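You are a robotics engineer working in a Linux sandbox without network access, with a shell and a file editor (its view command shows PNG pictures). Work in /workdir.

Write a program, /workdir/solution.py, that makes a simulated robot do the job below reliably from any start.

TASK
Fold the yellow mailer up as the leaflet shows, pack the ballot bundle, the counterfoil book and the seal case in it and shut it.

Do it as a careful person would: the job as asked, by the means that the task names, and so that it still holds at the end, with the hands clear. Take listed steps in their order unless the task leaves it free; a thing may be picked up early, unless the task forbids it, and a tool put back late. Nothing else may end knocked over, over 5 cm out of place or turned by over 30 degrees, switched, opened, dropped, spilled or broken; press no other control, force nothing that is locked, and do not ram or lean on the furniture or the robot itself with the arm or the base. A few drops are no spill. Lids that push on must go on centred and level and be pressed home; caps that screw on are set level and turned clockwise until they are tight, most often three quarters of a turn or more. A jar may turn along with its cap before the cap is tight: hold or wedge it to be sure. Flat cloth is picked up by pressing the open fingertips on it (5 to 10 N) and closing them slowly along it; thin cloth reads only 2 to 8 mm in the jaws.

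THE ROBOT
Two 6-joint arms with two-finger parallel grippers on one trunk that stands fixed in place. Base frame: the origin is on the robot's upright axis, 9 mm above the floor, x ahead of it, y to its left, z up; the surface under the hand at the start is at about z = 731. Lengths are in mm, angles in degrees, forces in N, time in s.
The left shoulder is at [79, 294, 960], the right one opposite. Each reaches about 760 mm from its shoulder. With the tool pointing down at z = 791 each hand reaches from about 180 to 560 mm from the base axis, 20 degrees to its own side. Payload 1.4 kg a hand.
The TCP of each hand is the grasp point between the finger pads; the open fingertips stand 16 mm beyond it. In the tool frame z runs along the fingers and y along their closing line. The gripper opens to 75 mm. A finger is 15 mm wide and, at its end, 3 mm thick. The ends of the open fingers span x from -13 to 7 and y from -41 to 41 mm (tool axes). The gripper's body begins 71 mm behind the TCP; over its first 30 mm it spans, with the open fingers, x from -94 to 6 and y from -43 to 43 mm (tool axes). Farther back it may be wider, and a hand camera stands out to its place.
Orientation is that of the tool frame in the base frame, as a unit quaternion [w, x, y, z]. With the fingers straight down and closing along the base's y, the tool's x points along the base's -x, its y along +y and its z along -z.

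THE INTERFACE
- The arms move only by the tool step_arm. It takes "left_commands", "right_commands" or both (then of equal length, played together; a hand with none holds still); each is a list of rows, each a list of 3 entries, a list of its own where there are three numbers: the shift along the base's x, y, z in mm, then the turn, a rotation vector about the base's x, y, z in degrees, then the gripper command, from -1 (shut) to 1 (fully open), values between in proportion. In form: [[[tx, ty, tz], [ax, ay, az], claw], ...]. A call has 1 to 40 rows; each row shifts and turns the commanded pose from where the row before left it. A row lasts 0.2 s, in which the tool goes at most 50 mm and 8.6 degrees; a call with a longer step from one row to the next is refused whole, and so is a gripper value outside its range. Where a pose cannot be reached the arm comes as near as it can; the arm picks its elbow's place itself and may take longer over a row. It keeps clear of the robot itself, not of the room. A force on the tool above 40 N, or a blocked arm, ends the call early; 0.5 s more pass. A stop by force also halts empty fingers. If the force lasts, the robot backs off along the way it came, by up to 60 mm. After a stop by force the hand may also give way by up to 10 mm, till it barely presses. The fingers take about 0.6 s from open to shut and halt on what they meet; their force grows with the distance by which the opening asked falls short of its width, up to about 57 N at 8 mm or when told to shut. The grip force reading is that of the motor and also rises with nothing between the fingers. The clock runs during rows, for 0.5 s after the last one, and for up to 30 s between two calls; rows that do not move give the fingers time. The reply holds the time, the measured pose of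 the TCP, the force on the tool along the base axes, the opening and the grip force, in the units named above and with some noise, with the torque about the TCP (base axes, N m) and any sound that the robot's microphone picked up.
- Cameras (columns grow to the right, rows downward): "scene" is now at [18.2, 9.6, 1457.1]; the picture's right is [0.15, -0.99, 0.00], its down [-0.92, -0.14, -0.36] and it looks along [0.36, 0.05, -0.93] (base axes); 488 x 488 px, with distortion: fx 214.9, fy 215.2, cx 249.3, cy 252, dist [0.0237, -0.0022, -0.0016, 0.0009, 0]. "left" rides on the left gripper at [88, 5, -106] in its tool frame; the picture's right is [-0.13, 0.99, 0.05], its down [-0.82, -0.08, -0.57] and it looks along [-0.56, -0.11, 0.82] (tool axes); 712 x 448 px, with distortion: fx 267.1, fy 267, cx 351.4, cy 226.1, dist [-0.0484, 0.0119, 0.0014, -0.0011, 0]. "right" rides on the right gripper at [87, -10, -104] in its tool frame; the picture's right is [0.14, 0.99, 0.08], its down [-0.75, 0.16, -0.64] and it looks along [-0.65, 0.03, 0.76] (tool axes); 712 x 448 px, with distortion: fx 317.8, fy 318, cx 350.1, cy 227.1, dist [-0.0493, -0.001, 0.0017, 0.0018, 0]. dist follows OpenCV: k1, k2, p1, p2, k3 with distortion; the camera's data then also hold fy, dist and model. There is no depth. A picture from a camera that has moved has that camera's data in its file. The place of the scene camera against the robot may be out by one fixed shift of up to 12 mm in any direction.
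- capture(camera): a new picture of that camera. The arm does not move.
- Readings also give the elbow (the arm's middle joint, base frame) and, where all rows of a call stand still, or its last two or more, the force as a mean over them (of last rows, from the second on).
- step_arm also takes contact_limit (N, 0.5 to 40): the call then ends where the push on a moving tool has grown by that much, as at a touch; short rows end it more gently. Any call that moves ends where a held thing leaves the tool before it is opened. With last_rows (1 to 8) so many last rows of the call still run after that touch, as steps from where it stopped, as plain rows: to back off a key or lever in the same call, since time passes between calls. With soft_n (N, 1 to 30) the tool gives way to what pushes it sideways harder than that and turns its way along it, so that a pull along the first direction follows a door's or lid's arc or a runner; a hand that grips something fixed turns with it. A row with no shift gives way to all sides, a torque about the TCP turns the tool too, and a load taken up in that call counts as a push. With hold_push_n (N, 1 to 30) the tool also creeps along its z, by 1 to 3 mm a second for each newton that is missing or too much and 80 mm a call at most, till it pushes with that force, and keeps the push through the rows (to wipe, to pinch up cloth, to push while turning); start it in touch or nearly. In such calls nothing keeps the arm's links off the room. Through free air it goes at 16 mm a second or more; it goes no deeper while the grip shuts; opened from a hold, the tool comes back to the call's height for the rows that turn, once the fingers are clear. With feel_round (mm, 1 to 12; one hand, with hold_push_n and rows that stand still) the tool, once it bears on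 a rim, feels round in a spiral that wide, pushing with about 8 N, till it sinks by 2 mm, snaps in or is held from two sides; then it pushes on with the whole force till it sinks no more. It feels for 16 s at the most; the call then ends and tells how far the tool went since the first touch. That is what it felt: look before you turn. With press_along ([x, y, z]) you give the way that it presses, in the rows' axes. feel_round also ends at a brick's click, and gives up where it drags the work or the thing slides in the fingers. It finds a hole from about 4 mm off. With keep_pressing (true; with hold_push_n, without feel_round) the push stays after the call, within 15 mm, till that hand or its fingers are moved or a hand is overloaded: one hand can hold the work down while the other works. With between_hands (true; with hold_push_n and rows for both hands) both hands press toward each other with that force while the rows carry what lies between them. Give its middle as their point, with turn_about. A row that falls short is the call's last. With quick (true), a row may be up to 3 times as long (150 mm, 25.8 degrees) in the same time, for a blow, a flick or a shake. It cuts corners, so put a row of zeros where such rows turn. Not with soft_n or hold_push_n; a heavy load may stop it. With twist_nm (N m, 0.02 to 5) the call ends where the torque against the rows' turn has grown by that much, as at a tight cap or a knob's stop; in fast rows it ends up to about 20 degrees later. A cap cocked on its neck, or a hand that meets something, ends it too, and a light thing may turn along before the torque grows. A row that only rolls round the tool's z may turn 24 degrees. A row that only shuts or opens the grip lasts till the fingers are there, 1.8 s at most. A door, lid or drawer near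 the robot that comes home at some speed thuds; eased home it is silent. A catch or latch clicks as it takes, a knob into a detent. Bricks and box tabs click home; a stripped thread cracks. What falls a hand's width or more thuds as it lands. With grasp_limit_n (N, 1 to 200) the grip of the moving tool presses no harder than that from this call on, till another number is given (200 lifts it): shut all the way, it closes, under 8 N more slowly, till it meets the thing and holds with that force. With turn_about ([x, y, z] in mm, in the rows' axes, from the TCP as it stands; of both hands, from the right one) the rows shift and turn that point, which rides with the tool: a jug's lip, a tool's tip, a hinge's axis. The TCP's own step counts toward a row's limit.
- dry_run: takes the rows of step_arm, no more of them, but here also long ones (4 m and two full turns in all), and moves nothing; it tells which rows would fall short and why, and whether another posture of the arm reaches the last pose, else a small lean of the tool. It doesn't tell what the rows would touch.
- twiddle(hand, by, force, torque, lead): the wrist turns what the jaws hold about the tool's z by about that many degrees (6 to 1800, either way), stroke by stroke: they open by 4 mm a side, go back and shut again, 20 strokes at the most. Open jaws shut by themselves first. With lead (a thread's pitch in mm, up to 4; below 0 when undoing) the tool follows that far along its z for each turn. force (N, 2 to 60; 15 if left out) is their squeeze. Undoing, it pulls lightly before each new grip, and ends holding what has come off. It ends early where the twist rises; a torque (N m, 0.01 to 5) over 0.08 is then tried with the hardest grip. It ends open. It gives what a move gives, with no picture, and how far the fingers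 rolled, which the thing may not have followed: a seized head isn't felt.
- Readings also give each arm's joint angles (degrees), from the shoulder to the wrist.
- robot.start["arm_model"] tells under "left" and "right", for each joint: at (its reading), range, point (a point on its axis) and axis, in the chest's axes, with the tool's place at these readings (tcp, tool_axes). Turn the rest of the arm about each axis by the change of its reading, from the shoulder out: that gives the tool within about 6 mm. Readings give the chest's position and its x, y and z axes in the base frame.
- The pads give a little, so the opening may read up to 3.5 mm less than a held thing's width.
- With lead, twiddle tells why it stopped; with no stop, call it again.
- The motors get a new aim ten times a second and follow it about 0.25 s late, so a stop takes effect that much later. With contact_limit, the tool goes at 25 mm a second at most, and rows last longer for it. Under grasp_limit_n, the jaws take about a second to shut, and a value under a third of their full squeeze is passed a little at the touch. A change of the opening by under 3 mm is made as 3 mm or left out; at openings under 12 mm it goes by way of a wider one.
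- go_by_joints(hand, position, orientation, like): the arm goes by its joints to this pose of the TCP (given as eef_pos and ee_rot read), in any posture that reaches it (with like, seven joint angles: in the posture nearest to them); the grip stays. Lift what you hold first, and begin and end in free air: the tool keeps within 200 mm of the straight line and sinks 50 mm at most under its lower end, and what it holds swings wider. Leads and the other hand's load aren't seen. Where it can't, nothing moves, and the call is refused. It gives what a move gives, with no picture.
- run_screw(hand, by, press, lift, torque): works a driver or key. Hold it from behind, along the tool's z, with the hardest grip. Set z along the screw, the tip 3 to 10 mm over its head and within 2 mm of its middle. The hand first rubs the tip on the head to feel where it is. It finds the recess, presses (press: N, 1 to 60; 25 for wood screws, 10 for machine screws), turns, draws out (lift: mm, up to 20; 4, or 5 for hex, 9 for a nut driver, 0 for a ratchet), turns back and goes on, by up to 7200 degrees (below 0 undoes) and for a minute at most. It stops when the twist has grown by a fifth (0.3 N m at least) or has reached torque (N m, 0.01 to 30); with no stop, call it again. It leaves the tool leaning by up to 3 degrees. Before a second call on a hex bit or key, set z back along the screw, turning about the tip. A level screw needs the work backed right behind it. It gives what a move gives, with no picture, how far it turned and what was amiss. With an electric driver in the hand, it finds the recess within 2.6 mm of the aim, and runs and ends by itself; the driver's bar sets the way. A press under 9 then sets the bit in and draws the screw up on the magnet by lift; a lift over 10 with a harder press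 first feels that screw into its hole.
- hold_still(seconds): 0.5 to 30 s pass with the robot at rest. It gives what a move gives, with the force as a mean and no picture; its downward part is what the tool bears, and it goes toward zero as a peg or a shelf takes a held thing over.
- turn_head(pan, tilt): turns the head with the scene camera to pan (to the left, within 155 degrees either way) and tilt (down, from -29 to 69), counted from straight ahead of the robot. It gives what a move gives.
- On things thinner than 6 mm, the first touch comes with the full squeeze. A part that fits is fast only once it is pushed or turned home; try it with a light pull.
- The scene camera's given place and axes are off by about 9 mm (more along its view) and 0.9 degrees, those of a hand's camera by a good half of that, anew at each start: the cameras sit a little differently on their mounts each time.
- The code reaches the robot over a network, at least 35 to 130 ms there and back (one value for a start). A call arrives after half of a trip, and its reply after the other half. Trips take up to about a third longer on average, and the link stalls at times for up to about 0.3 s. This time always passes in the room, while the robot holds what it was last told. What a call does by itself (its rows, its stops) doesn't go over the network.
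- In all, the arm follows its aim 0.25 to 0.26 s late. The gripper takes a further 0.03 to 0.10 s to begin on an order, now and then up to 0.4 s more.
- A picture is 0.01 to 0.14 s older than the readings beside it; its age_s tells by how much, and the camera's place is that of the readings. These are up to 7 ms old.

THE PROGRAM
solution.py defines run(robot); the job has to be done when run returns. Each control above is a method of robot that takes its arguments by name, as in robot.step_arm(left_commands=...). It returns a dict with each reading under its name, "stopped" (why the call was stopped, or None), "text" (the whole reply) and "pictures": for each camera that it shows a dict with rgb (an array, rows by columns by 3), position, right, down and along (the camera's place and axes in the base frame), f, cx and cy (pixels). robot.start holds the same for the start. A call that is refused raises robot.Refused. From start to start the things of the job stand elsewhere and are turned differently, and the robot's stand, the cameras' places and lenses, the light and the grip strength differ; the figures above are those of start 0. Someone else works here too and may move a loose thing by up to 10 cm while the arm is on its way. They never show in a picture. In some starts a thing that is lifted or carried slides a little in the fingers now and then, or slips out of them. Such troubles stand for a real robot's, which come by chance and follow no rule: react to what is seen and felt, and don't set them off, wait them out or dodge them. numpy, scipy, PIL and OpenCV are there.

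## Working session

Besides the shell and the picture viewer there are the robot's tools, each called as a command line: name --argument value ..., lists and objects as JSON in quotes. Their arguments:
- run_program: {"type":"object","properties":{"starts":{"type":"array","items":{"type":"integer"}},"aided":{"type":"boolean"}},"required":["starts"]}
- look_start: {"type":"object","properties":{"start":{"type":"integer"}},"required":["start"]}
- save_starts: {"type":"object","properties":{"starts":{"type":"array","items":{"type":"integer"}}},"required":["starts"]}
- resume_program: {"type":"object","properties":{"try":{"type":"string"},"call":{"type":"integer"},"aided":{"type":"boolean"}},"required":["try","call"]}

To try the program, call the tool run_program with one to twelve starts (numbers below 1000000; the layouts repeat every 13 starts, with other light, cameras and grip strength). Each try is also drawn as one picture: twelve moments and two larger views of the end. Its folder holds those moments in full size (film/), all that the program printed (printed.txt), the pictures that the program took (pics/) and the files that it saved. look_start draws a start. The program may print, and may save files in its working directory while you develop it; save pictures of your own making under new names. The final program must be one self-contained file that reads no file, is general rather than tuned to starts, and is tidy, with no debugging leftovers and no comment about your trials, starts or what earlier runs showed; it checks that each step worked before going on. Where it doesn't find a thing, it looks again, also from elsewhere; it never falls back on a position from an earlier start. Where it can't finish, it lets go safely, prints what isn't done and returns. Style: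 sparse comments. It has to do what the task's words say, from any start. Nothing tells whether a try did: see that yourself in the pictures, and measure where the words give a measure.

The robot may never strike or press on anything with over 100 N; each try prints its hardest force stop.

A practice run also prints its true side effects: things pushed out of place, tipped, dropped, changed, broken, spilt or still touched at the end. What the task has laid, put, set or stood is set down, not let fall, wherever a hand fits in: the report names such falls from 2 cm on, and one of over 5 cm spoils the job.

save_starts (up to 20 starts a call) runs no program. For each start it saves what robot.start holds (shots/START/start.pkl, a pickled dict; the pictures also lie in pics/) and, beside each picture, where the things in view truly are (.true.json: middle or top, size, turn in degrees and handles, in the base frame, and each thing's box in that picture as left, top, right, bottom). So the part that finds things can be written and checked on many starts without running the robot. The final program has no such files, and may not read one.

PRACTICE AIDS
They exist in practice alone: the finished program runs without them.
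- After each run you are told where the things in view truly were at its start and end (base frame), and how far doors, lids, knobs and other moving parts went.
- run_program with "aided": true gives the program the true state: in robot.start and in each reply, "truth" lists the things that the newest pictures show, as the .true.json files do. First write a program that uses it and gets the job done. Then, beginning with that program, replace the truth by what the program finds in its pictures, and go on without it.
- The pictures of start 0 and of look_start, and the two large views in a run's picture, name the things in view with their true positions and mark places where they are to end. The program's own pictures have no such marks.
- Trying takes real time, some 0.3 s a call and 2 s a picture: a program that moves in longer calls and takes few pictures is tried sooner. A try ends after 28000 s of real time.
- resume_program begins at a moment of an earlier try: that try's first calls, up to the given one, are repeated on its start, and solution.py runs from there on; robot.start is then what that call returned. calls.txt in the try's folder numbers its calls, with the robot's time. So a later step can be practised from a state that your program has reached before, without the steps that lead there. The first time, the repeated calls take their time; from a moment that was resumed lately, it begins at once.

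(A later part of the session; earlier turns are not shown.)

run_program --starts '[0]' --aided true

```text
start 0: the program ran to its end; ended at 9 s after 10 calls; force stops 0; side effects: none; picture: runs/002_start0/film.png
truly, at the start (base frame, mm): yellow mailer middle [376.0, -17.0, 733.0], turned -98.0 degrees; ballot bundle middle [529.0, 334.0, 739.0], turned 98.0 degrees; yellow mailer inside top [380.0, -18.0, 734.0], turned -98.0 degrees; counterfoil book middle [549.0, -268.0, 739.0], turned 46.0 degrees; seal case middle [283.0, 393.0, 739.0], turned 85.0 degrees; yellow mailer left inner wall middle [406.0, 205.0, 733.0], turned to 0.0 degrees (shut 90.0, open 0.0); yellow mailer left wall top middle [401.0, 166.0, 733.0], turned to 0.0 degrees (shut 90.0, open 0.0); yellow mailer left front ear middle [294.0, 130.0, 733.0], turned to -0.0 degrees (shut 90.0, open 0.0); yellow mailer left outer wall middle [396.0, 126.0, 733.0], turned to 0.0 degrees (shut 90.0, open 0.0); yellow mailer left back ear middle [495.0, 103.0, 733.0], turned to 0.0 degrees (shut 90.0, open 0.0); yellow mailer front wall middle [275.0, -4.0, 733.0], turned to 0.0 degrees (shut 90.0, open 0.0); yellow mailer right inner wall middle [347.0, -240.0, 733.0], turned to 0.0 degrees (shut 90.0, open 0.0); yellow mailer right wall top middle [352.0, -201.0, 733.0], turned to 0.0 degrees (shut 90.0, open 0.0); yellow mailer back wall middle [479.0, -31.0, 733.0], turned to 0.0 degrees (shut 90.0, open 0.0); yellow mailer left lid wing middle [596.0, 79.0, 733.0], turned to 0.0 degrees (shut 90.0, open 0.0); yellow mailer right outer wall middle [357.0, -161.0, 733.0], turned to -0.0 degrees (shut 90.0, open 0.0)
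truly, at the end (base frame, mm): yellow mailer middle [376.0, -17.0, 733.0], turned -98.0 degrees; ballot bundle middle [529.0, 334.0, 739.0], turned 98.0 degrees; yellow mailer inside top [380.0, -18.0, 734.0], turned -98.0 degrees; counterfoil book middle [549.0, -268.0, 739.0], turned 46.0 degrees; seal case middle [283.0, 393.0, 739.0], turned 85.0 degrees; leaflet middle [750.0, -361.0, 864.0], turned -90.0 degrees; yellow mailer right lid wing middle [563.0, -168.0, 733.0], turned to 0.0 degrees (shut 90.0, open 0.0); yellow mailer left inner wall middle [406.0, 205.0, 733.0], turned to 0.0 degrees (shut 90.0, open 0.0); yellow mailer right back ear middle [459.0, -165.0, 733.0], turned to -0.0 degrees (shut 90.0, open 0.0); yellow mailer left wall top middle [401.0, 166.0, 733.0], turned to 0.0 degrees (shut 90.0, open 0.0); yellow mailer right inner wall middle [347.0, -240.0, 733.0], turned to 0.0 degrees (shut 90.0, open 0.0); yellow mailer left front ear middle [294.0, 130.0, 733.0], turned to -0.0 degrees (shut 90.0, open 0.0); yellow mailer right wall top middle [352.0, -201.0, 733.0], turned to 0.0 degrees (shut 90.0, open 0.0); yellow mailer tuck flap middle [676.0, -57.0, 733.0], turned to 0.0 degrees (shut 90.0, open 0.0); yellow mailer left outer wall middle [396.0, 126.0, 733.0], turned to 0.0 degrees (shut 90.0, open 0.0); yellow mailer lid middle [579.0, -44.0, 733.0], turned to -0.0 degrees (shut 90.0, open 0.0)
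truly, parts that move: yellow mailer left inner wall turns from 90 (shut) to 0 (open) degrees: 0 at the start, 0 to 0 on the way, 0 at the end; yellow mailer left wall top turns from 90 (shut) to 0 (open) degrees: 0 at the start, 0 to 0 on the way, 0 at the end; yellow mailer left front ear turns from 90 (shut) to 0 (open) degrees: -0 at the start, -0 to -0 on the way, -0 at the end; yellow mailer left outer wall turns from 90 (shut) to 0 (open) degrees: 0 at the start, 0 to 0 on the way, 0 at the end; yellow mailer left back ear turns from 90 (shut) to 0 (open) degrees: 0 at the start, 0 to 0 on the way, 0 at the end; yellow mailer front wall turns from 90 (shut) to 0 (open) degrees: 0 at the start, 0 to 0 on the way, 0 at the end; yellow mailer right inner wall turns from 90 (shut) to 0 (open) degrees: 0 at the start, 0 to 0 on the way, 0 at the end; yellow mailer right wall top turns from 90 (shut) to 0 (open) degrees: 0 at the start, 0 to 0 on the way, 0 at the end
 [90.0, 46.0, 16.0], 'yaw': 46.0, 'tilt': 0, 'foot_top_z': [731.0, 747.0]}, {'name': 'seal case', 'centre': [283.0, 393.0, 739.0], 'size': [75.0, 48.0, 16.0], 'yaw': 85.0, 'tilt': 0, 'foot_top_z': [731.0, 747.0]}, {'name': 'leaflet', 'centre': [750.0, -361.0, 864.0], 'size': [420.0, 193.0, 265.0], 'yaw': -90.0, 'tilt': 0, 'foot_top_z': [731.0, 997.0]}, {'name': 'yellow mailer right lid wing', 'centre': [563.0, -168.0, 733.0], 'handles': [[573.0, -198.0, 733.0]], 'moves': 'turns', 'axis': [-0.99, 0.13, 0.0], 'pivot': [565.0, -140.0, 733.0], 'now': 0.0, 'shut_open': [90.0, 0.0]}, {'name': 'yellow mailer left inner wall', 'centre': [406.0, 205.0, 733.0], 'handles': [[410.0, 233.0, 733.0]], 'moves': 'turns', 'axis': [0.99, -0.13, 0.0], 'pivot': [401.0, 169.0, 733.0], 'now': 0.0, 'shut_open': [90.0, 0.0]}, {'name':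 'yellow mailer right back ear', 'centre': [459.0, -165.0, 733.0], 'handles': [[452.0, -188.0, 733.0]], 'moves': 'turns', 'axis': [-0.99, 0.13, 0.0], 'pivot': [465.0, -135.0, 733.0], 'now': -0.0, 'shut_open': [90.0, 0.0]}, {'name': 'yellow mailer left wall top', 'centre': [401.0, 166.0, 733.0], 'moves': 'turns', 'axis': [0.99, -0.13, 0.0], 'pivot': [400.0, 162.0, 733.0], 'now': 0.0, 'shut_open': [90.0, 0.0]}, {'name': 'yellow mailer right inner wall', 'centre': [347.0, -240.0, 733.0], 'handles': [[343.0, -268.0, 733.0]], 'moves': 'turns', 'axis': [-0.99, 0.13, 0.0], 'pivot': [352.0, -204.0, 733.0], 'now': 0.0, 'shut_open': [90.0, 0.0]}, {'name': 'yellow mailer left front ear', 'centre': [294.0, 130.0, 733.0], 'handles': [[301.0, 153.0, 733.0]], 'moves': 'turns', 'axis': [0.99, -0.13, 0.0], 'pivot': [288.0, 100.0, 733.0], 'now': -0.0, 'shut_open': [90.0, 0.0]}, {'name': 'yellow mailer right wall top', 'centre': [352.0, -201.0, 733.0], 'moves': 'turns', 'axis': [-0.99, 0.13, 0.0], 'pivot': [353.0, -197.0, 733.0], 'now': 0.0, 'shut_open': [90.0, 0.0]}, {'name': 'yellow mailer tuck flap', 'centre': [676.0, -57.0, 733.0], 'handles': [[701.0, -61.0, 733.0]], 'moves': 'turns', 'axis': [-0.13, -0.99, 0.0], 'pivot': [643.0, -53.0, 733.0], 'now': 0.0, 'shut_open': [90.0, 0.0]}, {'name': 'yellow mailer left outer wall', 'centre': [396.0, 126.0, 733.0], 'moves': 'turns', 'axis': [0.99, -0.13, 0.0], 'pivot': [391.0, 90.0, 733.0], 'now': 0.0, 'shut_open': [90.0, 0.0]}, {'name': 'yellow mailer lid', 'centre': [579.0, -44.0, 733.0], 'moves': 'turns', 'axis': [-0.13, -0.99, 0.0], 'pivot': [515.0, -36.0, 733.0], 'now': -0.0, 'shut_open': [90.0, 0.0]}], 'pictures': {}}
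```

```bash
cd /workdir; ls -R runs/002_start0; cut -c1-400 runs/002_start0/printed.txt | head -120; cat runs/002_start0/calls.txt
```

```text
runs/002_start0:
calls.txt
film
film.png
pics
printed.txt
solution.py

runs/002_start0/film:
00_0s.png
01_0s.png
02_7s.png
03_7s.png
04_7s.png
05_7s.png
06_8s.png
07_8s.png
08_8s.png
09_8s.png
10_9s.png
11_9s.png

runs/002_start0/pics:
000_left.json
000_left.png
000_right.json
000_right.png
000_scene.json
000_scene.png
002_right.json
002_right.png
004_right.json
004_right.png
006_left.json
006_left.png
010_scene.json
010_scene.png
GO right [ 520. -400.  940.] [0.    0.954 0.    0.301]
t: 1.8
left_eef_pos: [336.1, 204.7, 943.7]
left_ee_rot: [0.0, 0.0, 1.0, -0.003]
left_ft_force: [-0.4, 1.1, 1.0]
left_ft_torque: [0.03, 0.02, -0.04]
left_opening: 74.9
left_finger_force: 0.1
left_joint angles: [16.4, 13.9, 0.0, 97.2, 68.7, 89.7, 16.4]
left_elbow: [139.9, 276.0, 1215.9]
right_eef_pos: [518.9, -404.5, 941.1]
right_ee_rot: [0.296, 0.0, 0.955, -0.002]
right_ft_force: [-0.5, -0.4, 0.0]
right_ft_torque: [-0.06, 0.01, 0.02]
right_opening: 74.9
right_finger_force: 0.1
right_joint angles: [-14.5, 23.2, 0.0, 89.2, 34.0, 82.1, -12.1]
right_elbow: [180.0, -331.0, 1202.9]
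right joints allow a turn about the tool's z of: [130.0, -110.0]
chest position: [0.0, 0.0, 960.0]
chest axes: [[1.0, 0.0, 0.0], [0.0, 1.0, 0.0], [0.0, 0.0, 1.0]]
head pan, tilt: [8.5, 68.8]
['stopped', 'text', 't', 'left_eef_pos', 'left_ee_rot', 'left_ft_force', 'left_ft_torque', 'left_opening', 'left_finger_force', 'left_joint angles', 'left_elbow', 'right_eef_pos', 'right_ee_rot', 'right_ft_force', 'right_ft_torque', 'right_opening', 'right_finger_force', 'right_joint angles', 'right_elbow', "right joints allow a turn about the tool's z of", 'chest position', 'chest axes', 'head pa
CAP right taken
[{'name': 'yellow mailer', 'centre': [376.0, -17.0, 733.0], 'size': [216.0, 133.0, 3.0], 'yaw': -98.0, 'tilt': 0, 'foot_top_z': [731.0, 734.0]}, {'name': 'ballot bundle', 'centre': [529.0, 334.0, 739.0], 'size': [90.0, 54.0, 16.0], 'yaw': 98.0, 'tilt': 0, 'foot_top_z': [731.0, 747.0]}, {'name': 'yellow mailer inside', 'top': [380.0, -18.0, 734.0], 'size': [172.0, 106.0], 'yaw': -98.0}, {'name': 'c
GO right [ 640. -400. 1000.] [0.    0.94  0.    0.342]
t: 3.2
left_eef_pos: [336.1, 204.6, 943.7]
left_ee_rot: [0.0, 0.001, 1.0, -0.003]
left_ft_force: [0.3, 0.9, 0.6]
left_ft_torque: [0.02, 0.0, 0.01]
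left_opening: 74.9
left_finger_force: 0.1
left_joint angles: [16.4, 13.9, 0.0, 97.2, 68.7, 89.7, 16.4]
left_elbow: [139.9, 276.0, 1215.9]
right_eef_pos: [642.5, -402.9, 1010.6]
right_ee_rot: [0.358, -0.004, 0.934, -0.003]
right_ft_force: [-1.8, 1.3, -0.2]
right_ft_torque: [-0.03, -0.09, 0.02]
right_opening: 74.9
right_finger_force: 0.1
right_joint angles: [-11.4, 56.7, 0.0, 20.0, 61.9, 82.5, -9.1]
right_elbow: [296.1, -348.0, 1105.0]
right joints allow a turn about the tool's z of: [130.0, -110.0]
chest position: [0.0, 0.0, 960.0]
chest axes: [[1.0, 0.0, 0.0], [0.0, 1.0, 0.0], [0.0, 0.0, 1.0]]
head pan, tilt: [8.5, 68.8]
['stopped', 'text', 't', 'left_eef_pos', 'left_ee_rot', 'left_ft_force', 'left_ft_torque', 'left_opening', 'left_finger_force', 'left_joint angles', 'left_elbow', 'right_eef_pos', 'right_ee_rot', 'right_ft_force', 'right_ft_torque', 'right_opening', 'right_finger_force', 'right_joint angles', 'right_elbow', "right joints allow a turn about the tool's z of", 'chest position', 'chest axes', 'head pa
CAP right taken
[{'name': 'yellow mailer', 'centre': [376.0, -17.0, 733.0], 'size': [216.0, 133.0, 3.0], 'yaw': -98.0, 'tilt': 0, 'foot_top_z': [731.0, 734.0]}, {'name': 'ballot bundle', 'centre': [529.0, 334.0, 739.0], 'size': [90.0, 54.0, 16.0], 'yaw': 98.0, 'tilt': 0, 'foot_top_z': [731.0, 747.0]}, {'name': 'yellow mailer inside', 'top': [380.0, -18.0, 734.0], 'size': [172.0, 106.0], 'yaw': -98.0}, {'name': 'c
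GO left [400. 100. 980.] [ 0.     0.985  0.    -0.174]
t: 4.4
left_eef_pos: [368.2, 157.4, 961.9]
left_ee_rot: [-0.08, 0.002, 0.997, 0.0]
left_ft_force: [-3.1, 1.2, -1.4]
left_ft_torque: [0.0, -0.04, 0.03]
left_opening: 74.9
left_finger_force: 0.1
left_joint angles: [20.7, 32.9, 0.0, 68.4, 87.3, 86.8, 20.3]
left_elbow: [212.9, 242.0, 1182.1]
left hand out of reach, approached as far as the arm can: row 3 (row 3: joint 4 at its end (1 is at the shoulder); short by 32.0 mm and 5.0 degrees)
right_eef_pos: [639.0, -404.3, 1004.9]
right_ee_rot: [0.346, -0.002, 0.938, -0.001]
right_ft_force: [-0.6, -0.4, -0.3]
right_ft_torque: [-0.02, -0.02, 0.05]
right_opening: 74.9
right_finger_force: 0.0
right_joint angles: [-11.6, 58.9, 0.0, 16.4, 64.8, 82.5, -9.2]
right_elbow: [301.0, -349.8, 1096.1]
left joints allow a turn about the tool's z of: [140.0, -100.0]
chest position: [0.0, 0.0, 960.0]
chest axes: [[1.0, 0.0, 0.0], [0.0, 1.0, 0.0], [0.0, 0.0, 1.0]]
head pan, tilt: [8.5, 68.8]
['stopped', 'text', 't', 'left_eef_pos', 'left_ee_rot', 'left_ft_force', 'left_ft_torque', 'left_opening', 'left_finger_force', 'left_joint angles', 'left_elbow', 'left hand out of reach, approached as far as the arm can', 'right_eef_pos', 'right_ee_rot', 'right_ft_force', 'right_ft_torque', 'right_opening', 'right_finger_force', 'right_joint angles', 'right_elbow', "left joints allow a turn about
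CAP left taken
[{'name': 'yellow mailer', 'centre': [376.0, -17.0, 733.0], 'size': [216.0, 133.0, 3.0], 'yaw': -98.0, 'tilt': 0, 'foot_top_z': [731.0, 734.0]}, {'name': 'ballot bundle', 'centre': [529.0, 334.0, 739.0], 'size': [90.0, 54.0, 16.0], 'yaw': 98.0, 'tilt': 0, 'foot_top_z': [731.0, 747.0]}, {'name': 'yellow mailer inside', 'top': [380.0, -18.0, 734.0], 'size': [172.0, 106.0], 'yaw': -98.0}, {'name': 'c
GO left [300. 450. 950.] [0. 1. 0. 0.]
t: 7.2
left_eef_pos: [265.5, 498.7, 932.8]
left_ee_rot: [0.082, -0.002, 0.997, -0.003]
left_ft_force: [-1.3, -2.3, -1.1]
left_ft_torque: [0.0, 0.01, 0.01]
left_opening: 74.9
left_finger_force: 0.1
left_joint angles: [-42.0, 4.7, 0.0, 109.5, 59.0, 83.5, -41.3]
left_elbow: [91.0, 328.0, 1223.0]
right_eef_pos: [638.2, -403.5, 1000.7]
right_ee_rot: [0.34, -0.002, 0.941, 0.001]
right_ft_force: [0.0, 0.3, -0.3]
right_ft_torque: [0.01, 0.02, -0.01]
right_opening: 74.9
right_finger_force: 0.1
right_joint angles: [-11.6, 60.4, 0.0, 14.0, 66.5, 82.5, -9.2]
right_elbow: [303.9, -350.1, 1089.9]
left joints allow a turn about the tool's z of: [70.0, -170.0]
chest position: [0.0, 0.0, 960.0]
chest axes: [[1.0, 0.0, 0.0], [0.0, 1.0, 0.0], [0.0, 0.0, 1.0]]
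head pan, tilt: [8.5, 68.8]
['stopped', 'text', 't', 'left_eef_pos', 'left_ee_rot', 'left_ft_force', 'left_ft_torque', 'left_opening', 'left_finger_force', 'left_joint angles', 'left_elbow', 'right_eef_pos', 'right_ee_rot', 'right_ft_force', 'right_ft_torque', 'right_opening', 'right_finger_force', 'right_joint angles', 'right_elbow', "left joints allow a turn about the tool's z of", 'chest position', 'chest axes', 'head pan
t: 8.4
left_eef_pos: [265.1, 499.1, 932.8]
left_ee_rot: [0.082, -0.003, 0.997, -0.002]
left_ft_force: [-0.6, -1.7, -0.2]
left_ft_torque: [0.0, 0.03, 0.01]
left_opening: 74.9
left_finger_force: 0.1
left_joint angles: [-42.1, 4.6, 0.0, 109.5, 59.0, 83.6, -41.3]
left_elbow: [91.0, 328.0, 1223.0]
right_eef_pos: [638.1, -403.5, 1000.6]
right_ee_rot: [0.34, -0.002, 0.941, 0.001]
right_ft_force: [-0.2, 0.6, -1.0]
right_ft_torque: [-0.01, 0.05, -0.01]
right_opening: 74.9
right_finger_force: 0.0
right_joint angles: [-11.6, 60.4, 0.0, 14.0, 66.5, 82.5, -9.2]
right_elbow: [303.9, -350.1, 1089.9]
chest position: [0.0, 0.0, 960.0]
chest axes: [[1.0, 0.0, 0.0], [0.0, 1.0, 0.0], [0.0, 0.0, 1.0]]
head pan, tilt: [-0.1, 60.0]
CAP scene taken
1 1.8 s step_arm
2 1.8 s capture
3 3.2 s step_arm
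4 3.3 s capture
5 4.4 s step_arm
6 4.5 s capture
7 7.2 s step_arm
8 8.4 s turn_head
9 8.5 s capture
10 8.5 s dry_run
```

View /workdir/runs/002_start0/film.png

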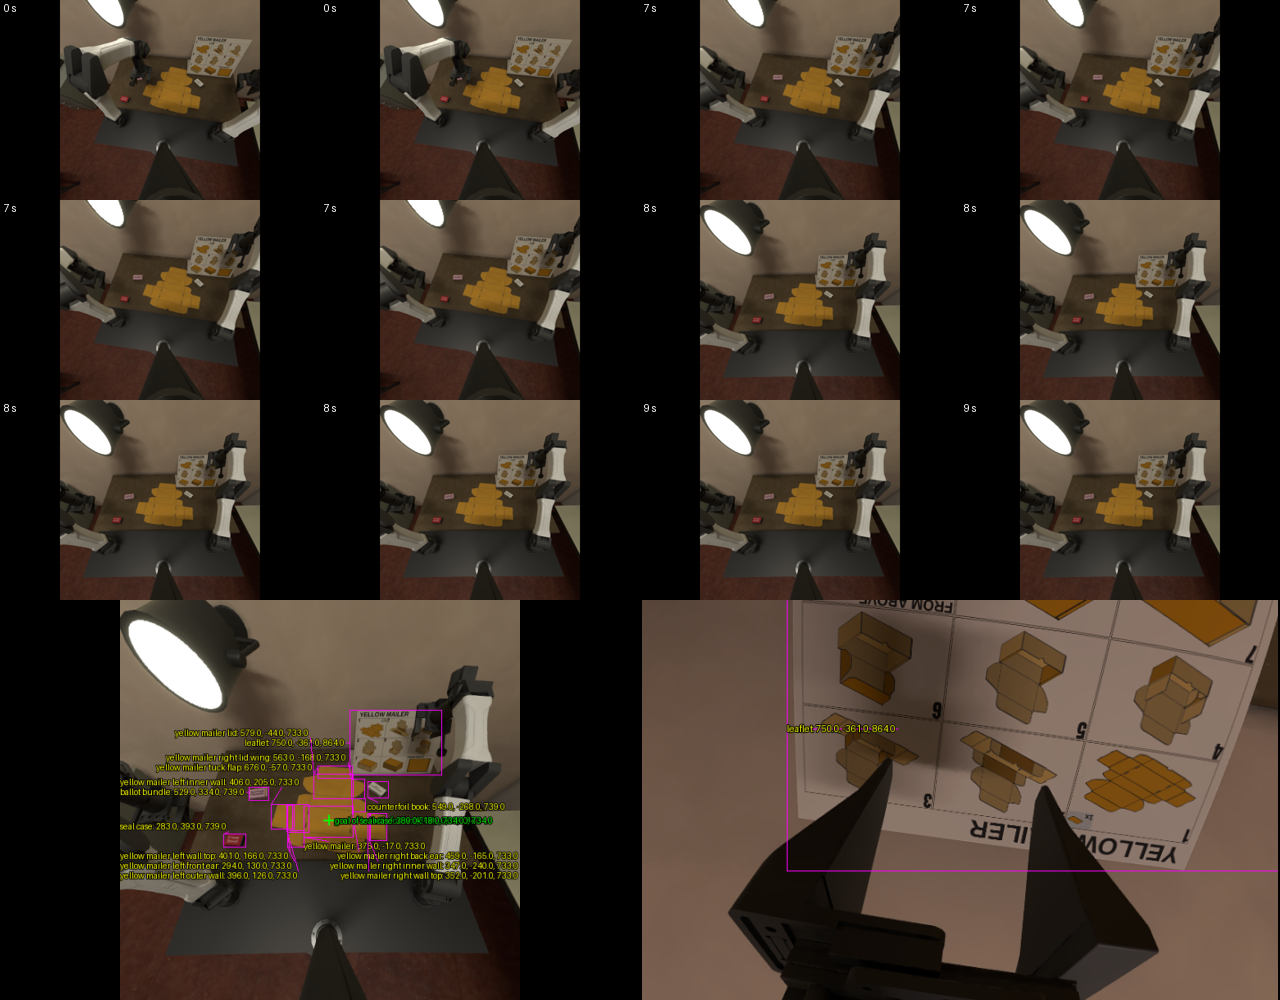

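```bash
cd /workdir && python3 -c "
from PIL import Image, ImageEnhance
a=Image.open('runs/002_start0/pics/002_right.png').rotate(180);b=Image.open('runs/002_start0/pics/004_right.png').rotate(180)
W=Image.new('RGB',(1780,1700))
W.paste(ImageEnhance.Brightness(a.crop((0,100,712,448)).resize((1780,870),Image.LANCZOS)).enhance(1.7),(0,0))
W.paste(ImageEnhance.Brightness(b.crop((0,116,712,448)).resize((1780,830),Image.LANCZOS)).enhance(1.7),(0,870))
W.save('tmp/a.png')"; tail -1 runs/002_start0/printed.txt | cut -c1-700
```

```text
{'stopped': None, 'text': 'left hand would fall short: row 1 (row 1: joint 4 at its end (1 is at the shoulder); short by 264.0 mm and 0.0 degrees; no clear posture reaches the last pose from here)', 'left hand would fall short': 'row 1 (row 1: joint 4 at its end (1 is at the shoulder); short by 264.0 mm and 0.0 degrees; no clear posture reaches the last pose from here)', 'truth': [{'name': 'yellow mailer', 'centre': [376.0, -17.0, 733.0], 'size': [216.0, 133.0, 3.0], 'yaw': -98.0, 'tilt': 0, 'foot_top_z': [731.0, 734.0]}, {'name': 'ballot bundle', 'centre': [529.0, 334.0, 739.0], 'size': [90.0, 54.0, 16.0], 'yaw': 98.0, 'tilt': 0, 'foot_top_z': [731.0, 747.0]}, {'name': 'yellow mailer inside
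```

View /workdir/tmp/a.png

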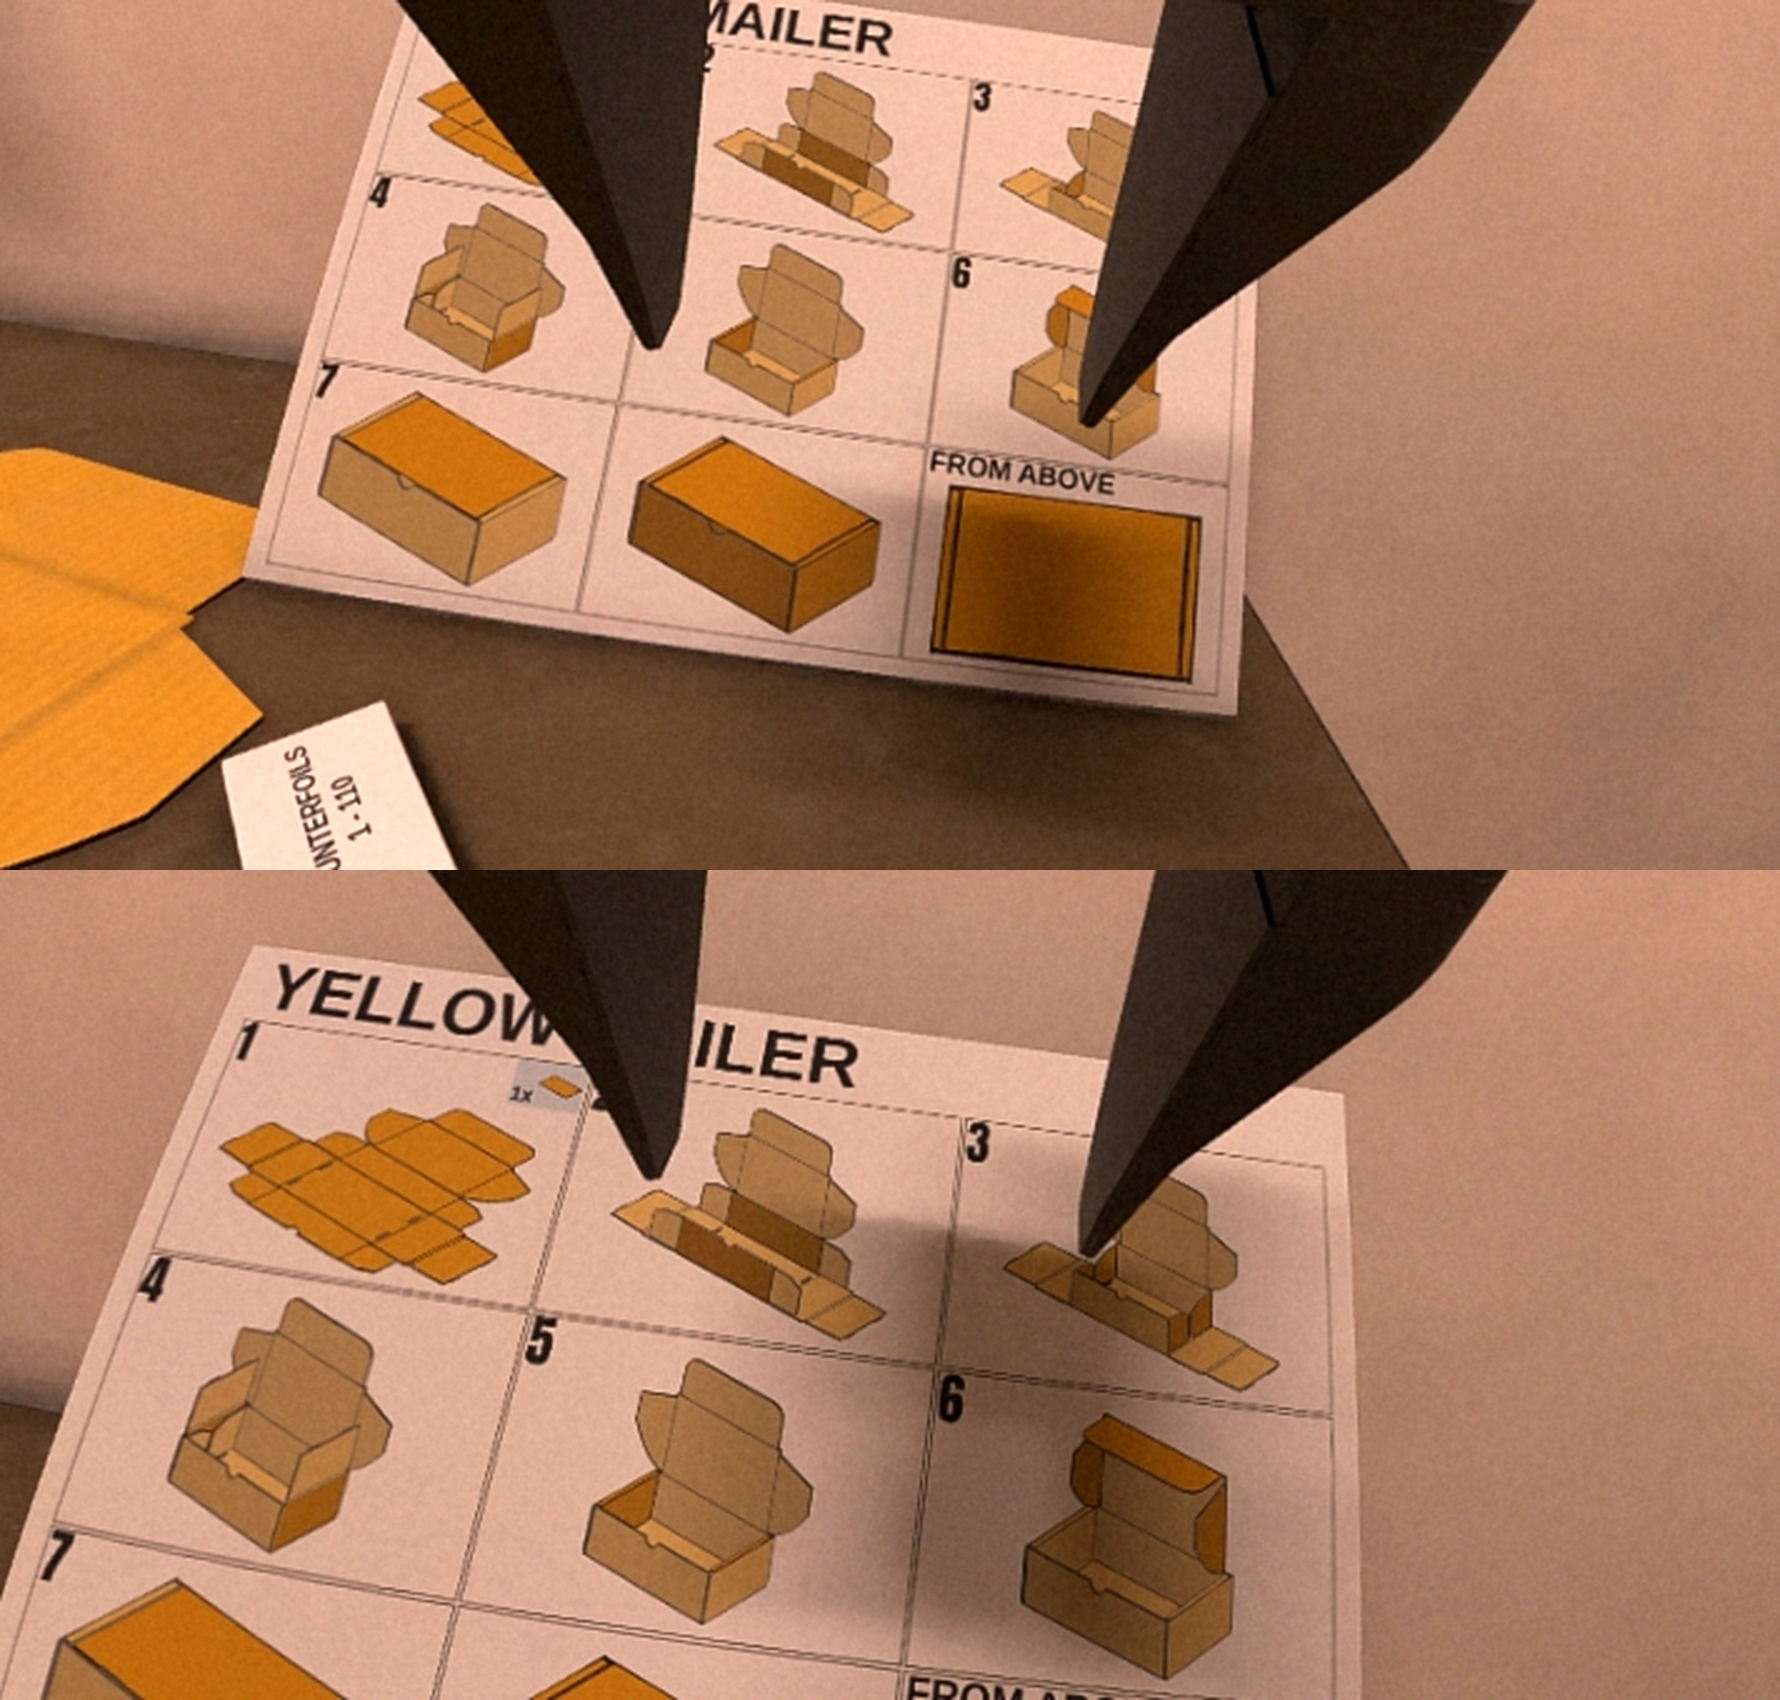

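save_starts --starts '[13,14,15,16,17,18,19,20,21,22,23,24,25,26,35,36,37,38,48,49]'

```text
shots/13: start.pkl, pics/000_scene.true.json, pics/000_right.true.json, pics/000_left.true.json
shots/14: start.pkl, pics/000_scene.true.json, pics/000_right.true.json, pics/000_left.true.json
shots/15: start.pkl, pics/000_scene.true.json, pics/000_right.true.json, pics/000_left.true.json
shots/16: start.pkl, pics/000_scene.true.json, pics/000_right.true.json, pics/000_left.true.json
shots/17: start.pkl, pics/000_scene.true.json, pics/000_right.true.json, pics/000_left.true.json
shots/18: start.pkl, pics/000_scene.true.json, pics/000_right.true.json, pics/000_left.true.json
shots/19: start.pkl, pics/000_scene.true.json, pics/000_right.true.json, pics/000_left.true.json
shots/20: start.pkl, pics/000_scene.true.json, pics/000_right.true.json, pics/000_left.true.json
shots/21: start.pkl, pics/000_scene.true.json, pics/000_right.true.json, pics/000_left.true.json
shots/22: start.pkl, pics/000_scene.true.json, pics/000_right.true.json, pics/000_left.true.json
shots/23: start.pkl, pics/000_scene.true.json, pics/000_right.true.json, pics/000_left.true.json
shots/24: start.pkl, pics/000_scene.true.json, pics/000_right.true.json, pics/000_left.true.json
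shots/25: start.pkl, pics/000_scene.true.json, pics/000_right.true.json, pics/000_left.true.json
shots/26: start.pkl, pics/000_scene.true.json, pics/000_right.true.json, pics/000_left.true.json
shots/35: start.pkl, pics/000_scene.true.json, pics/000_right.true.json, pics/000_left.true.json
shots/36: start.pkl, pics/000_scene.true.json, pics/000_right.true.json, pics/000_left.true.json
shots/37: start.pkl, pics/000_scene.true.json, pics/000_right.true.json, pics/000_left.true.json
shots/38: start.pkl, pics/000_scene.true.json, pics/000_right.true.json, pics/000_left.true.json
shots/48: start.pkl, pics/000_scene.true.json, pics/000_right.true.json, pics/000_left.true.json
shots/49: start.pkl, pics/000_scene.true.json, pics/000_right.true.json, pics/000_left.true.json
```

```bash
cd /workdir && cat > tmp/summ2.py <<'E'
import json,pickle,glob,sys,os
import numpy as np
from collections import defaultdict
acc=defaultdict(list)
for s in sorted(map(int,os.listdir('shots')),key=lambda s:(s%13,s)):
    T={}
    for c in ('scene','left','right'):
        for t in json.load(open(f'shots/{s}/pics/000_{c}.true.json'))['things']: T[t['name']]=t
    print(s%13,s,' | '.join(f"{[int(v) for v in T[n]['centre']]} {T[n]['yaw']:.0f}" if n in T else '-' for n in ('yellow mailer','ballot bundle','counterfoil book','seal case')),T['yellow mailer']['size'],max(abs(t.get('now',0)) for t in T.values()))
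    m=T['yellow mailer']
    # yaw from pivots
    a=np.radians(m['yaw']+90)
    L=[T[n]['pivot'] for n in T if n.endswith(('left wall top','left inner wall'))];R=[T[n]['pivot'] for n in T if n.endswith(('right wall top','right inner wall'))]
    if L and R:
        d=np.mean(L,0)-np.mean(R,0); a=np.arctan2(-d[0],d[1])
    Rm=np.array([[np.cos(a),np.sin(a),0],[-np.sin(a),np.cos(a),0],[0,0,1]])
    for n,t in T.items():
        if 'pivot' in t:
            acc[n].append(np.r_[Rm@(np.array(t['pivot'])-m['centre']),Rm@(np.array(t['centre'])-m['centre']),Rm@(np.array(t.get('handles',[m['centre']])[0])-m['centre'])])
np.set_printoptions(precision=1,suppress=True,linewidth=200)
for n in sorted(acc): print(n[14:].ljust(18),len(acc[n]),np.mean(acc[n],0),np.std(acc[n],0).max().round(1))
E
python3 tmp/summ2.py
```

```text
0 0 [376, -17, 733] -98 | [529, 334, 739] 98 | [549, -268, 739] 46 | [283, 393, 739] 85 [216.0, 133.0, 3.0] 0
0 13 [376, -17, 749] -98 | [529, 334, 756] 98 | [549, -268, 756] 46 | [283, 393, 756] 85 [216.0, 133.0, 3.0] 0
0 26 [376, -18, 739] -98 | [529, 333, 746] 98 | [549, -268, 746] 46 | [283, 393, 746] 85 [216.0, 133.0, 3.0] 0
1 1 [393, -127, 733] -87 | [598, 215, 739] 31 | [619, 84, 739] -165 | [498, -422, 739] -43 [216.0, 133.0, 3.0] 0
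1 14 [393, -127, 732] -87 | [598, 215, 739] 31 | [619, 84, 739] -165 | [498, -422, 739] -43 [216.0, 133.0, 3.0] 0
2 2 [405, 147, 744] -83 | [606, 421, 750] 79 | [472, -287, 750] -18 | [417, 557, 750] -45 [216.0, 133.0, 3.0] 0
2 15 [405, 147, 737] -83 | [606, 421, 743] 79 | [472, -287, 743] -18 | [417, 557, 743] -45 [216.0, 133.0, 3.0] 0
3 3 [409, -86, 747] -80 | [350, 406, 753] 54 | [287, -505, 753] 94 | [588, 281, 753] 7 [216.0, 133.0, 3.0] 0
3 16 [409, -86, 750] -80 | [350, 406, 757] 54 | [287, -505, 757] 94 | [588, 281, 757] 7 [216.0, 133.0, 3.0] 0
4 4 [328, 6, 737] -83 | [310, 371, 743] 10 | [461, -371, 743] 94 | [419, 287, 743] 99 [216.0, 133.0, 3.0] 0
4 17 [328, 6, 732] -83 | [310, 371, 739] 10 | [461, -371, 739] 94 | [419, 287, 739] 99 [216.0, 133.0, 3.0] 0
5 5 [403, -46, 748] -87 | [501, 243, 755] -57 | [681, 256, 755] 109 | [340, -484, 755] 71 [216.0, 133.0, 3.0] 0
5 18 [403, -46, 742] -87 | [501, 243, 749] -57 | [681, 256, 749] 109 | [340, -484, 749] 71 [216.0, 133.0, 3.0] 0
6 6 [305, -95, 751] -77 | [440, 167, 758] -73 | [233, 263, 758] -50 | [394, -409, 758] -104 [216.0, 133.0, 3.0] 0
6 19 [305, -95, 744] -77 | [440, 167, 750] -73 | [233, 263, 750] -50 | [394, -409, 750] -104 [216.0, 133.0, 3.0] 0
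7 7 [408, 133, 742] -112 | [374, -290, 749] 0 | [297, 485, 749] 135 | [449, 475, 749] -91 [216.0, 133.0, 3.0] 0
7 20 [408, 133, 737] -112 | [374, -290, 744] 0 | [297, 485, 744] 135 | [449, 475, 744] -91 [216.0, 133.0, 3.0] 0
8 8 [413, 3, 732] -59 | [379, -323, 738] -178 | [446, 327, 738] 106 | [653, 295, 738] 177 [216.0, 133.0, 3.0] 0
8 21 [413, 3, 743] -59 | [379, -323, 749] -178 | [446, 327, 749] 106 | [653, 295, 749] 177 [216.0, 133.0, 3.0] 0
9 9 [422, -108, 741] 27 | [462, 487, 748] -72 | [482, -340, 748] -23 | [609, 348, 748] -116 [216.0, 133.0, 3.0] 0
9 22 [422, -108, 745] 27 | [462, 487, 752] -72 | [482, -340, 752] -23 | [609, 348, 752] -116 [216.0, 133.0, 3.0] 0
9 35 [422, -108, 744] 27 | [462, 487, 751] -72 | [482, -340, 751] -23 | [609, 348, 751] -116 [216.0, 133.0, 3.0] 0
9 48 [422, -108, 749] 27 | [462, 487, 756] -72 | [482, -340, 756] -23 | [609, 348, 756] -116 [216.0, 133.0, 3.0] 0
10 10 [423, 74, 742] 138 | [580, 318, 749] 157 | [425, -389, 749] -175 | [436, 374, 749] 131 [216.0, 133.0, 3.0] 0
10 23 [423, 74, 733] 138 | [580, 318, 740] 157 | [425, -389, 740] -175 | [436, 374, 740] 131 [216.0, 133.0, 3.0] 0
10 36 [423, 74, 751] 138 | [580, 318, 757] 157 | [425, -389, 757] -175 | [436, 374, 757] 131 [216.0, 133.0, 3.0] 0
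10 49 [423, 74, 738] 138 | [580, 318, 745] 157 | [425, -389, 745] -175 | [436, 374, 745] 131 [216.0, 133.0, 3.0] 0
11 11 [418, 143, 738] -169 | [547, 353, 744] -20 | [367, -268, 744] -141 | [372, 339, 744] 107 [216.0, 133.0, 3.0] 0
11 24 [418, 143, 736] -169 | [547, 353, 743] -20 | [367, -268, 743] -141 | [372, 339, 743] 107 [216.0, 133.0, 3.0] 0
11 37 [418, 143, 732] -169 | [547, 353, 739] -20 | [367, -268, 739] -141 | [372, 339, 739] 107 [216.0, 133.0, 3.0] 0
12 12 [477, 59, 751] -179 | [525, -356, 757] -140 | [527, 286, 757] 53 | [451, 454, 757] -140 [216.0, 133.0, 3.0] 0
12 25 [477, 59, 735] -179 | [525, -356, 742] -140 | [527, 286, 742] 53 | [451, 454, 742] -140 [216.0, 133.0, 3.0] 0
12 38 [477, 59, 742] -179 | [525, -356, 749] -140 | [527, 286, 749] 53 | [451, 454, 749] -140 [216.0, 133.0, 3.0] 0
back wall          25 [ 66.3  -0.    0.  103.1  -0.3   0.    0.    0.    0. ] 0.6
front wall         30 [ -66.6    0.2    0.  -102.8    0.2    0.     0.     0.     0. ] 0.6
left back ear      22 [104.  104.6   0.  101.9 135.    0.   98.  159.4   0. ] 0.6
left front ear     25 [-103.4  105.3    0.  -101.3  135.4    0.   -97.6  159.8    0. ] 0.7
left inner wall    19 [  0.5 188.3   0.1   0.6 224.2   0.1   0.5 252.4   0.1] 0.9
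left lid wing      11 [203.2  96.3   0.  205.6 123.5   0.  219.  152.1   0. ] 0.9
left outer wall    25 [  0.1 108.3   0.    0.3 145.    0.    0.    0.    0. ] 0.6
left wall top      22 [  0.3 181.3   0.    0.2 185.    0.    0.    0.    0. ] 0.7
lid                14 [139.5  -0.4   0.  204.3  -1.    0.    0.    0.    0. ] 0.7
right back ear     25 [ 103.7 -105.     0.   101.4 -135.2    0.    97.4 -159.6    0. ] 0.6
right front ear    26 [-103.9 -105.     0.  -101.9 -134.9    0.   -97.9 -159.4    0. ] 0.7
right inner wall   28 [  -0.3 -188.2    0.    -0.2 -224.3    0.    -0.2 -252.5    0. ] 0.7
right lid wing     14 [ 202.3  -97.6    0.   204.4 -125.3    0.   218.2 -153.7    0. ] 0.9
right outer wall   30 [  -0.2 -108.2    0.    -0.3 -145.     0.     0.     0.     0. ] 0.5
right wall top     29 [  -0.  -181.4    0.    -0.2 -184.8    0.     0.     0.     0. ] 0.5
tuck flap          14 [269.1  -1.3   0.  302.   -1.1   0.  327.1  -1.5   0. ] 1.2
```

```bash
cd /workdir && cat > tmp/kin0.py <<'E'
import pickle,numpy as np
from scipy.spatial.transform import Rotation as Rot
np.set_printoptions(precision=2,suppress=True,linewidth=200)
for s in (0,3,9,22):
  d=pickle.load(open(f'shots/{s}/start.pkl','rb'))
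  for h in ('left','right'):
    m=d['arm_model'][h]
    P=np.array(m['point']);A=np.array(m['axis']);at=np.array(m['at']);tcp=np.array(m['tcp']);TA=np.array(m['tool_axes'])
    tgt=np.array([0,0,0,90,90,90,0.])
    for j in range(7):
        if j==2: continue
        R=Rot.from_rotvec(A[j]*np.radians(tgt[j]-at[j]))
        P[j+1:]=R.apply(P[j+1:]-P[j])+P[j];A[j+1:]=R.apply(A[j+1:]);tcp=R.apply(tcp-P[j])+P[j];TA=R.apply(TA)
    print(s,h,P[[0,1,3,4,5,6]].round(1).tolist(),tcp,TA.round(3).tolist())
    if s==0: print(A.round(2).tolist())
    q=d[h+'_ee_rot'];R=Rot.from_quat([*q[1:],q[0]]).as_matrix()
    c=d['pictures'][h]
    print('   cam',R.T@(c['position']-d[h+'_eef_pos']),R.T@c['right'],R.T@c['along'],c['f'],d['chest position'],d['chest axes'][0])
E
python3 tmp/kin0.py
```

```text
0 left [[60.0, 300.0, -40.9], [80.0, 300.0, 0.0], [80.0, 300.0, 264.0], [325.0, 299.9, 324.0], [364.4, 300.0, 250.0], [325.0, 300.0, 214.7]] [280.94 299.98  83.65] [[-1.0, 0.0, -0.0], [0.0, 1.0, -0.0], [0.0, -0.0, -1.0]]
[[0.0, 0.0, -1.0], [0.0, 1.0, 0.0], [0.0, 0.0, 0.0], [0.0, 1.0, 0.0], [0.0, 1.0, 0.0], [1.0, -0.0, -0.0], [-0.0, 0.0, 1.0]]
   cam [  87.31    5.29 -106.23] [-0.13  0.99  0.05] [-0.56 -0.11  0.82] 267.1 [0.0, 0.0, 960.0] [1.0, 0.0002, 0.0]
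0 right [[60.0, -300.0, -40.9], [80.0, -300.0, 0.0], [80.0, -299.9, 264.0], [325.1, -300.0, 324.0], [364.5, -300.0, 249.9], [325.1, -300.0, 214.7]] [ 281.   -299.99   83.66] [[-1.0, -0.0, 0.0], [-0.0, 1.0, -0.0], [-0.0, -0.0, -1.0]]
[[0.0, 0.0, 1.0], [0.0, 1.0, 0.0], [0.0, 0.0, 0.0], [0.0, 1.0, -0.0], [0.0, 1.0, -0.0], [-1.0, 0.0, 0.0], [-0.0, -0.0, -1.0]]
   cam [  87.63  -10.51 -104.69] [0.14 0.99 0.08] [-0.65  0.03  0.76] 317.8 [0.0, 0.0, 960.0] [1.0, 0.0002, 0.0]
3 left [[60.0, 300.0, -40.9], [80.0, 300.0, 0.0], [80.1, 300.0, 264.0], [325.0, 300.0, 323.9], [364.5, 300.0, 250.0], [325.0, 300.0, 214.6]] [280.94 299.97  83.73] [[-1.0, -0.0, 0.0], [-0.0, 1.0, -0.0], [-0.0, -0.0, -1.0]]
   cam [  81.32    7.68 -102.6 ] [-0.07  1.    0.02] [-0.59 -0.06  0.8 ] 265.9 [-0.1, -0.0, 960.1] [1.0, -0.0004, 0.0]
3 right [[60.0, -300.0, -40.9], [80.0, -300.0, -0.0], [80.0, -299.9, 264.0], [325.0, -300.0, 324.0], [364.5, -300.0, 250.0], [325.0, -300.0, 214.7]] [ 280.99 -300.06   83.67] [[-1.0, 0.0, 0.0], [0.0, 1.0, -0.0], [-0.0, -0.0, -1.0]]
   cam [  89.92   -8.26 -107.57] [ 0.07  0.99 -0.08] [-0.62  0.11  0.78] 318.5 [-0.1, -0.0, 960.1] [1.0, -0.0004, 0.0]
9 left [[60.0, 300.0, -40.9], [80.0, 300.0, -0.0], [80.0, 300.0, 264.0], [325.0, 299.9, 324.0], [364.5, 300.0, 250.0], [325.0, 299.9, 214.7]] [281.02 299.99  83.73] [[-1.0, 0.0, 0.0], [0.0, 1.0, 0.0], [-0.0, 0.0, -1.0]]
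   cam [  83.79   11.01 -101.64] [-0.06  1.    0.01] [-0.55 -0.05  0.84] 303.0 [-0.1, 0.1, 959.8] [1.0, 0.0, 0.0]
9 right [[60.0, -300.0, -40.9], [80.0, -300.0, 0.0], [79.9, -300.0, 264.0], [324.9, -300.0, 324.0], [364.5, -300.1, 250.1], [324.9, -300.0, 214.7]] [ 281.   -299.95   83.71] [[-1.0, -0.0, -0.0], [-0.0, 1.0, 0.0], [0.0, 0.0, -1.0]]
   cam [  81.23   -8.25 -102.83] [ 0.09  0.99 -0.06] [-0.66  0.11  0.74] 290.5 [-0.1, 0.1, 959.8] [1.0, 0.0, 0.0]
22 left [[60.0, 300.0, -40.9], [80.0, 299.9, 0.0], [80.0, 300.0, 264.0], [325.0, 300.0, 324.0], [364.5, 300.0, 250.0], [325.0, 300.0, 214.7]] [280.96 299.97  83.69] [[-1.0, 0.0, -0.0], [-0.0, 1.0, -0.0], [0.0, -0.0, -1.0]]
   cam [  85.98    5.03 -104.18] [-0.16  0.98 -0.07] [-0.6  -0.04  0.8 ] 326.7 [0.1, -0.1, 959.8] [1.0, 0.0, 0.0]
22 right [[60.0, -300.0, -40.9], [80.0, -300.0, 0.0], [80.0, -299.9, 264.0], [325.0, -299.9, 324.0], [364.5, -299.9, 250.0], [324.9, -300.0, 214.7]] [ 280.97 -299.96   83.73] [[-1.0, -0.0, 0.0], [-0.0, 1.0, -0.0], [-0.0, -0.0, -1.0]]
   cam [  85.81   -5.91 -102.  ] [ 0.12  0.99 -0.05] [-0.57  0.11  0.81] 328.3 [0.1, -0.1, 959.8] [1.0, 0.0, 0.0]
```

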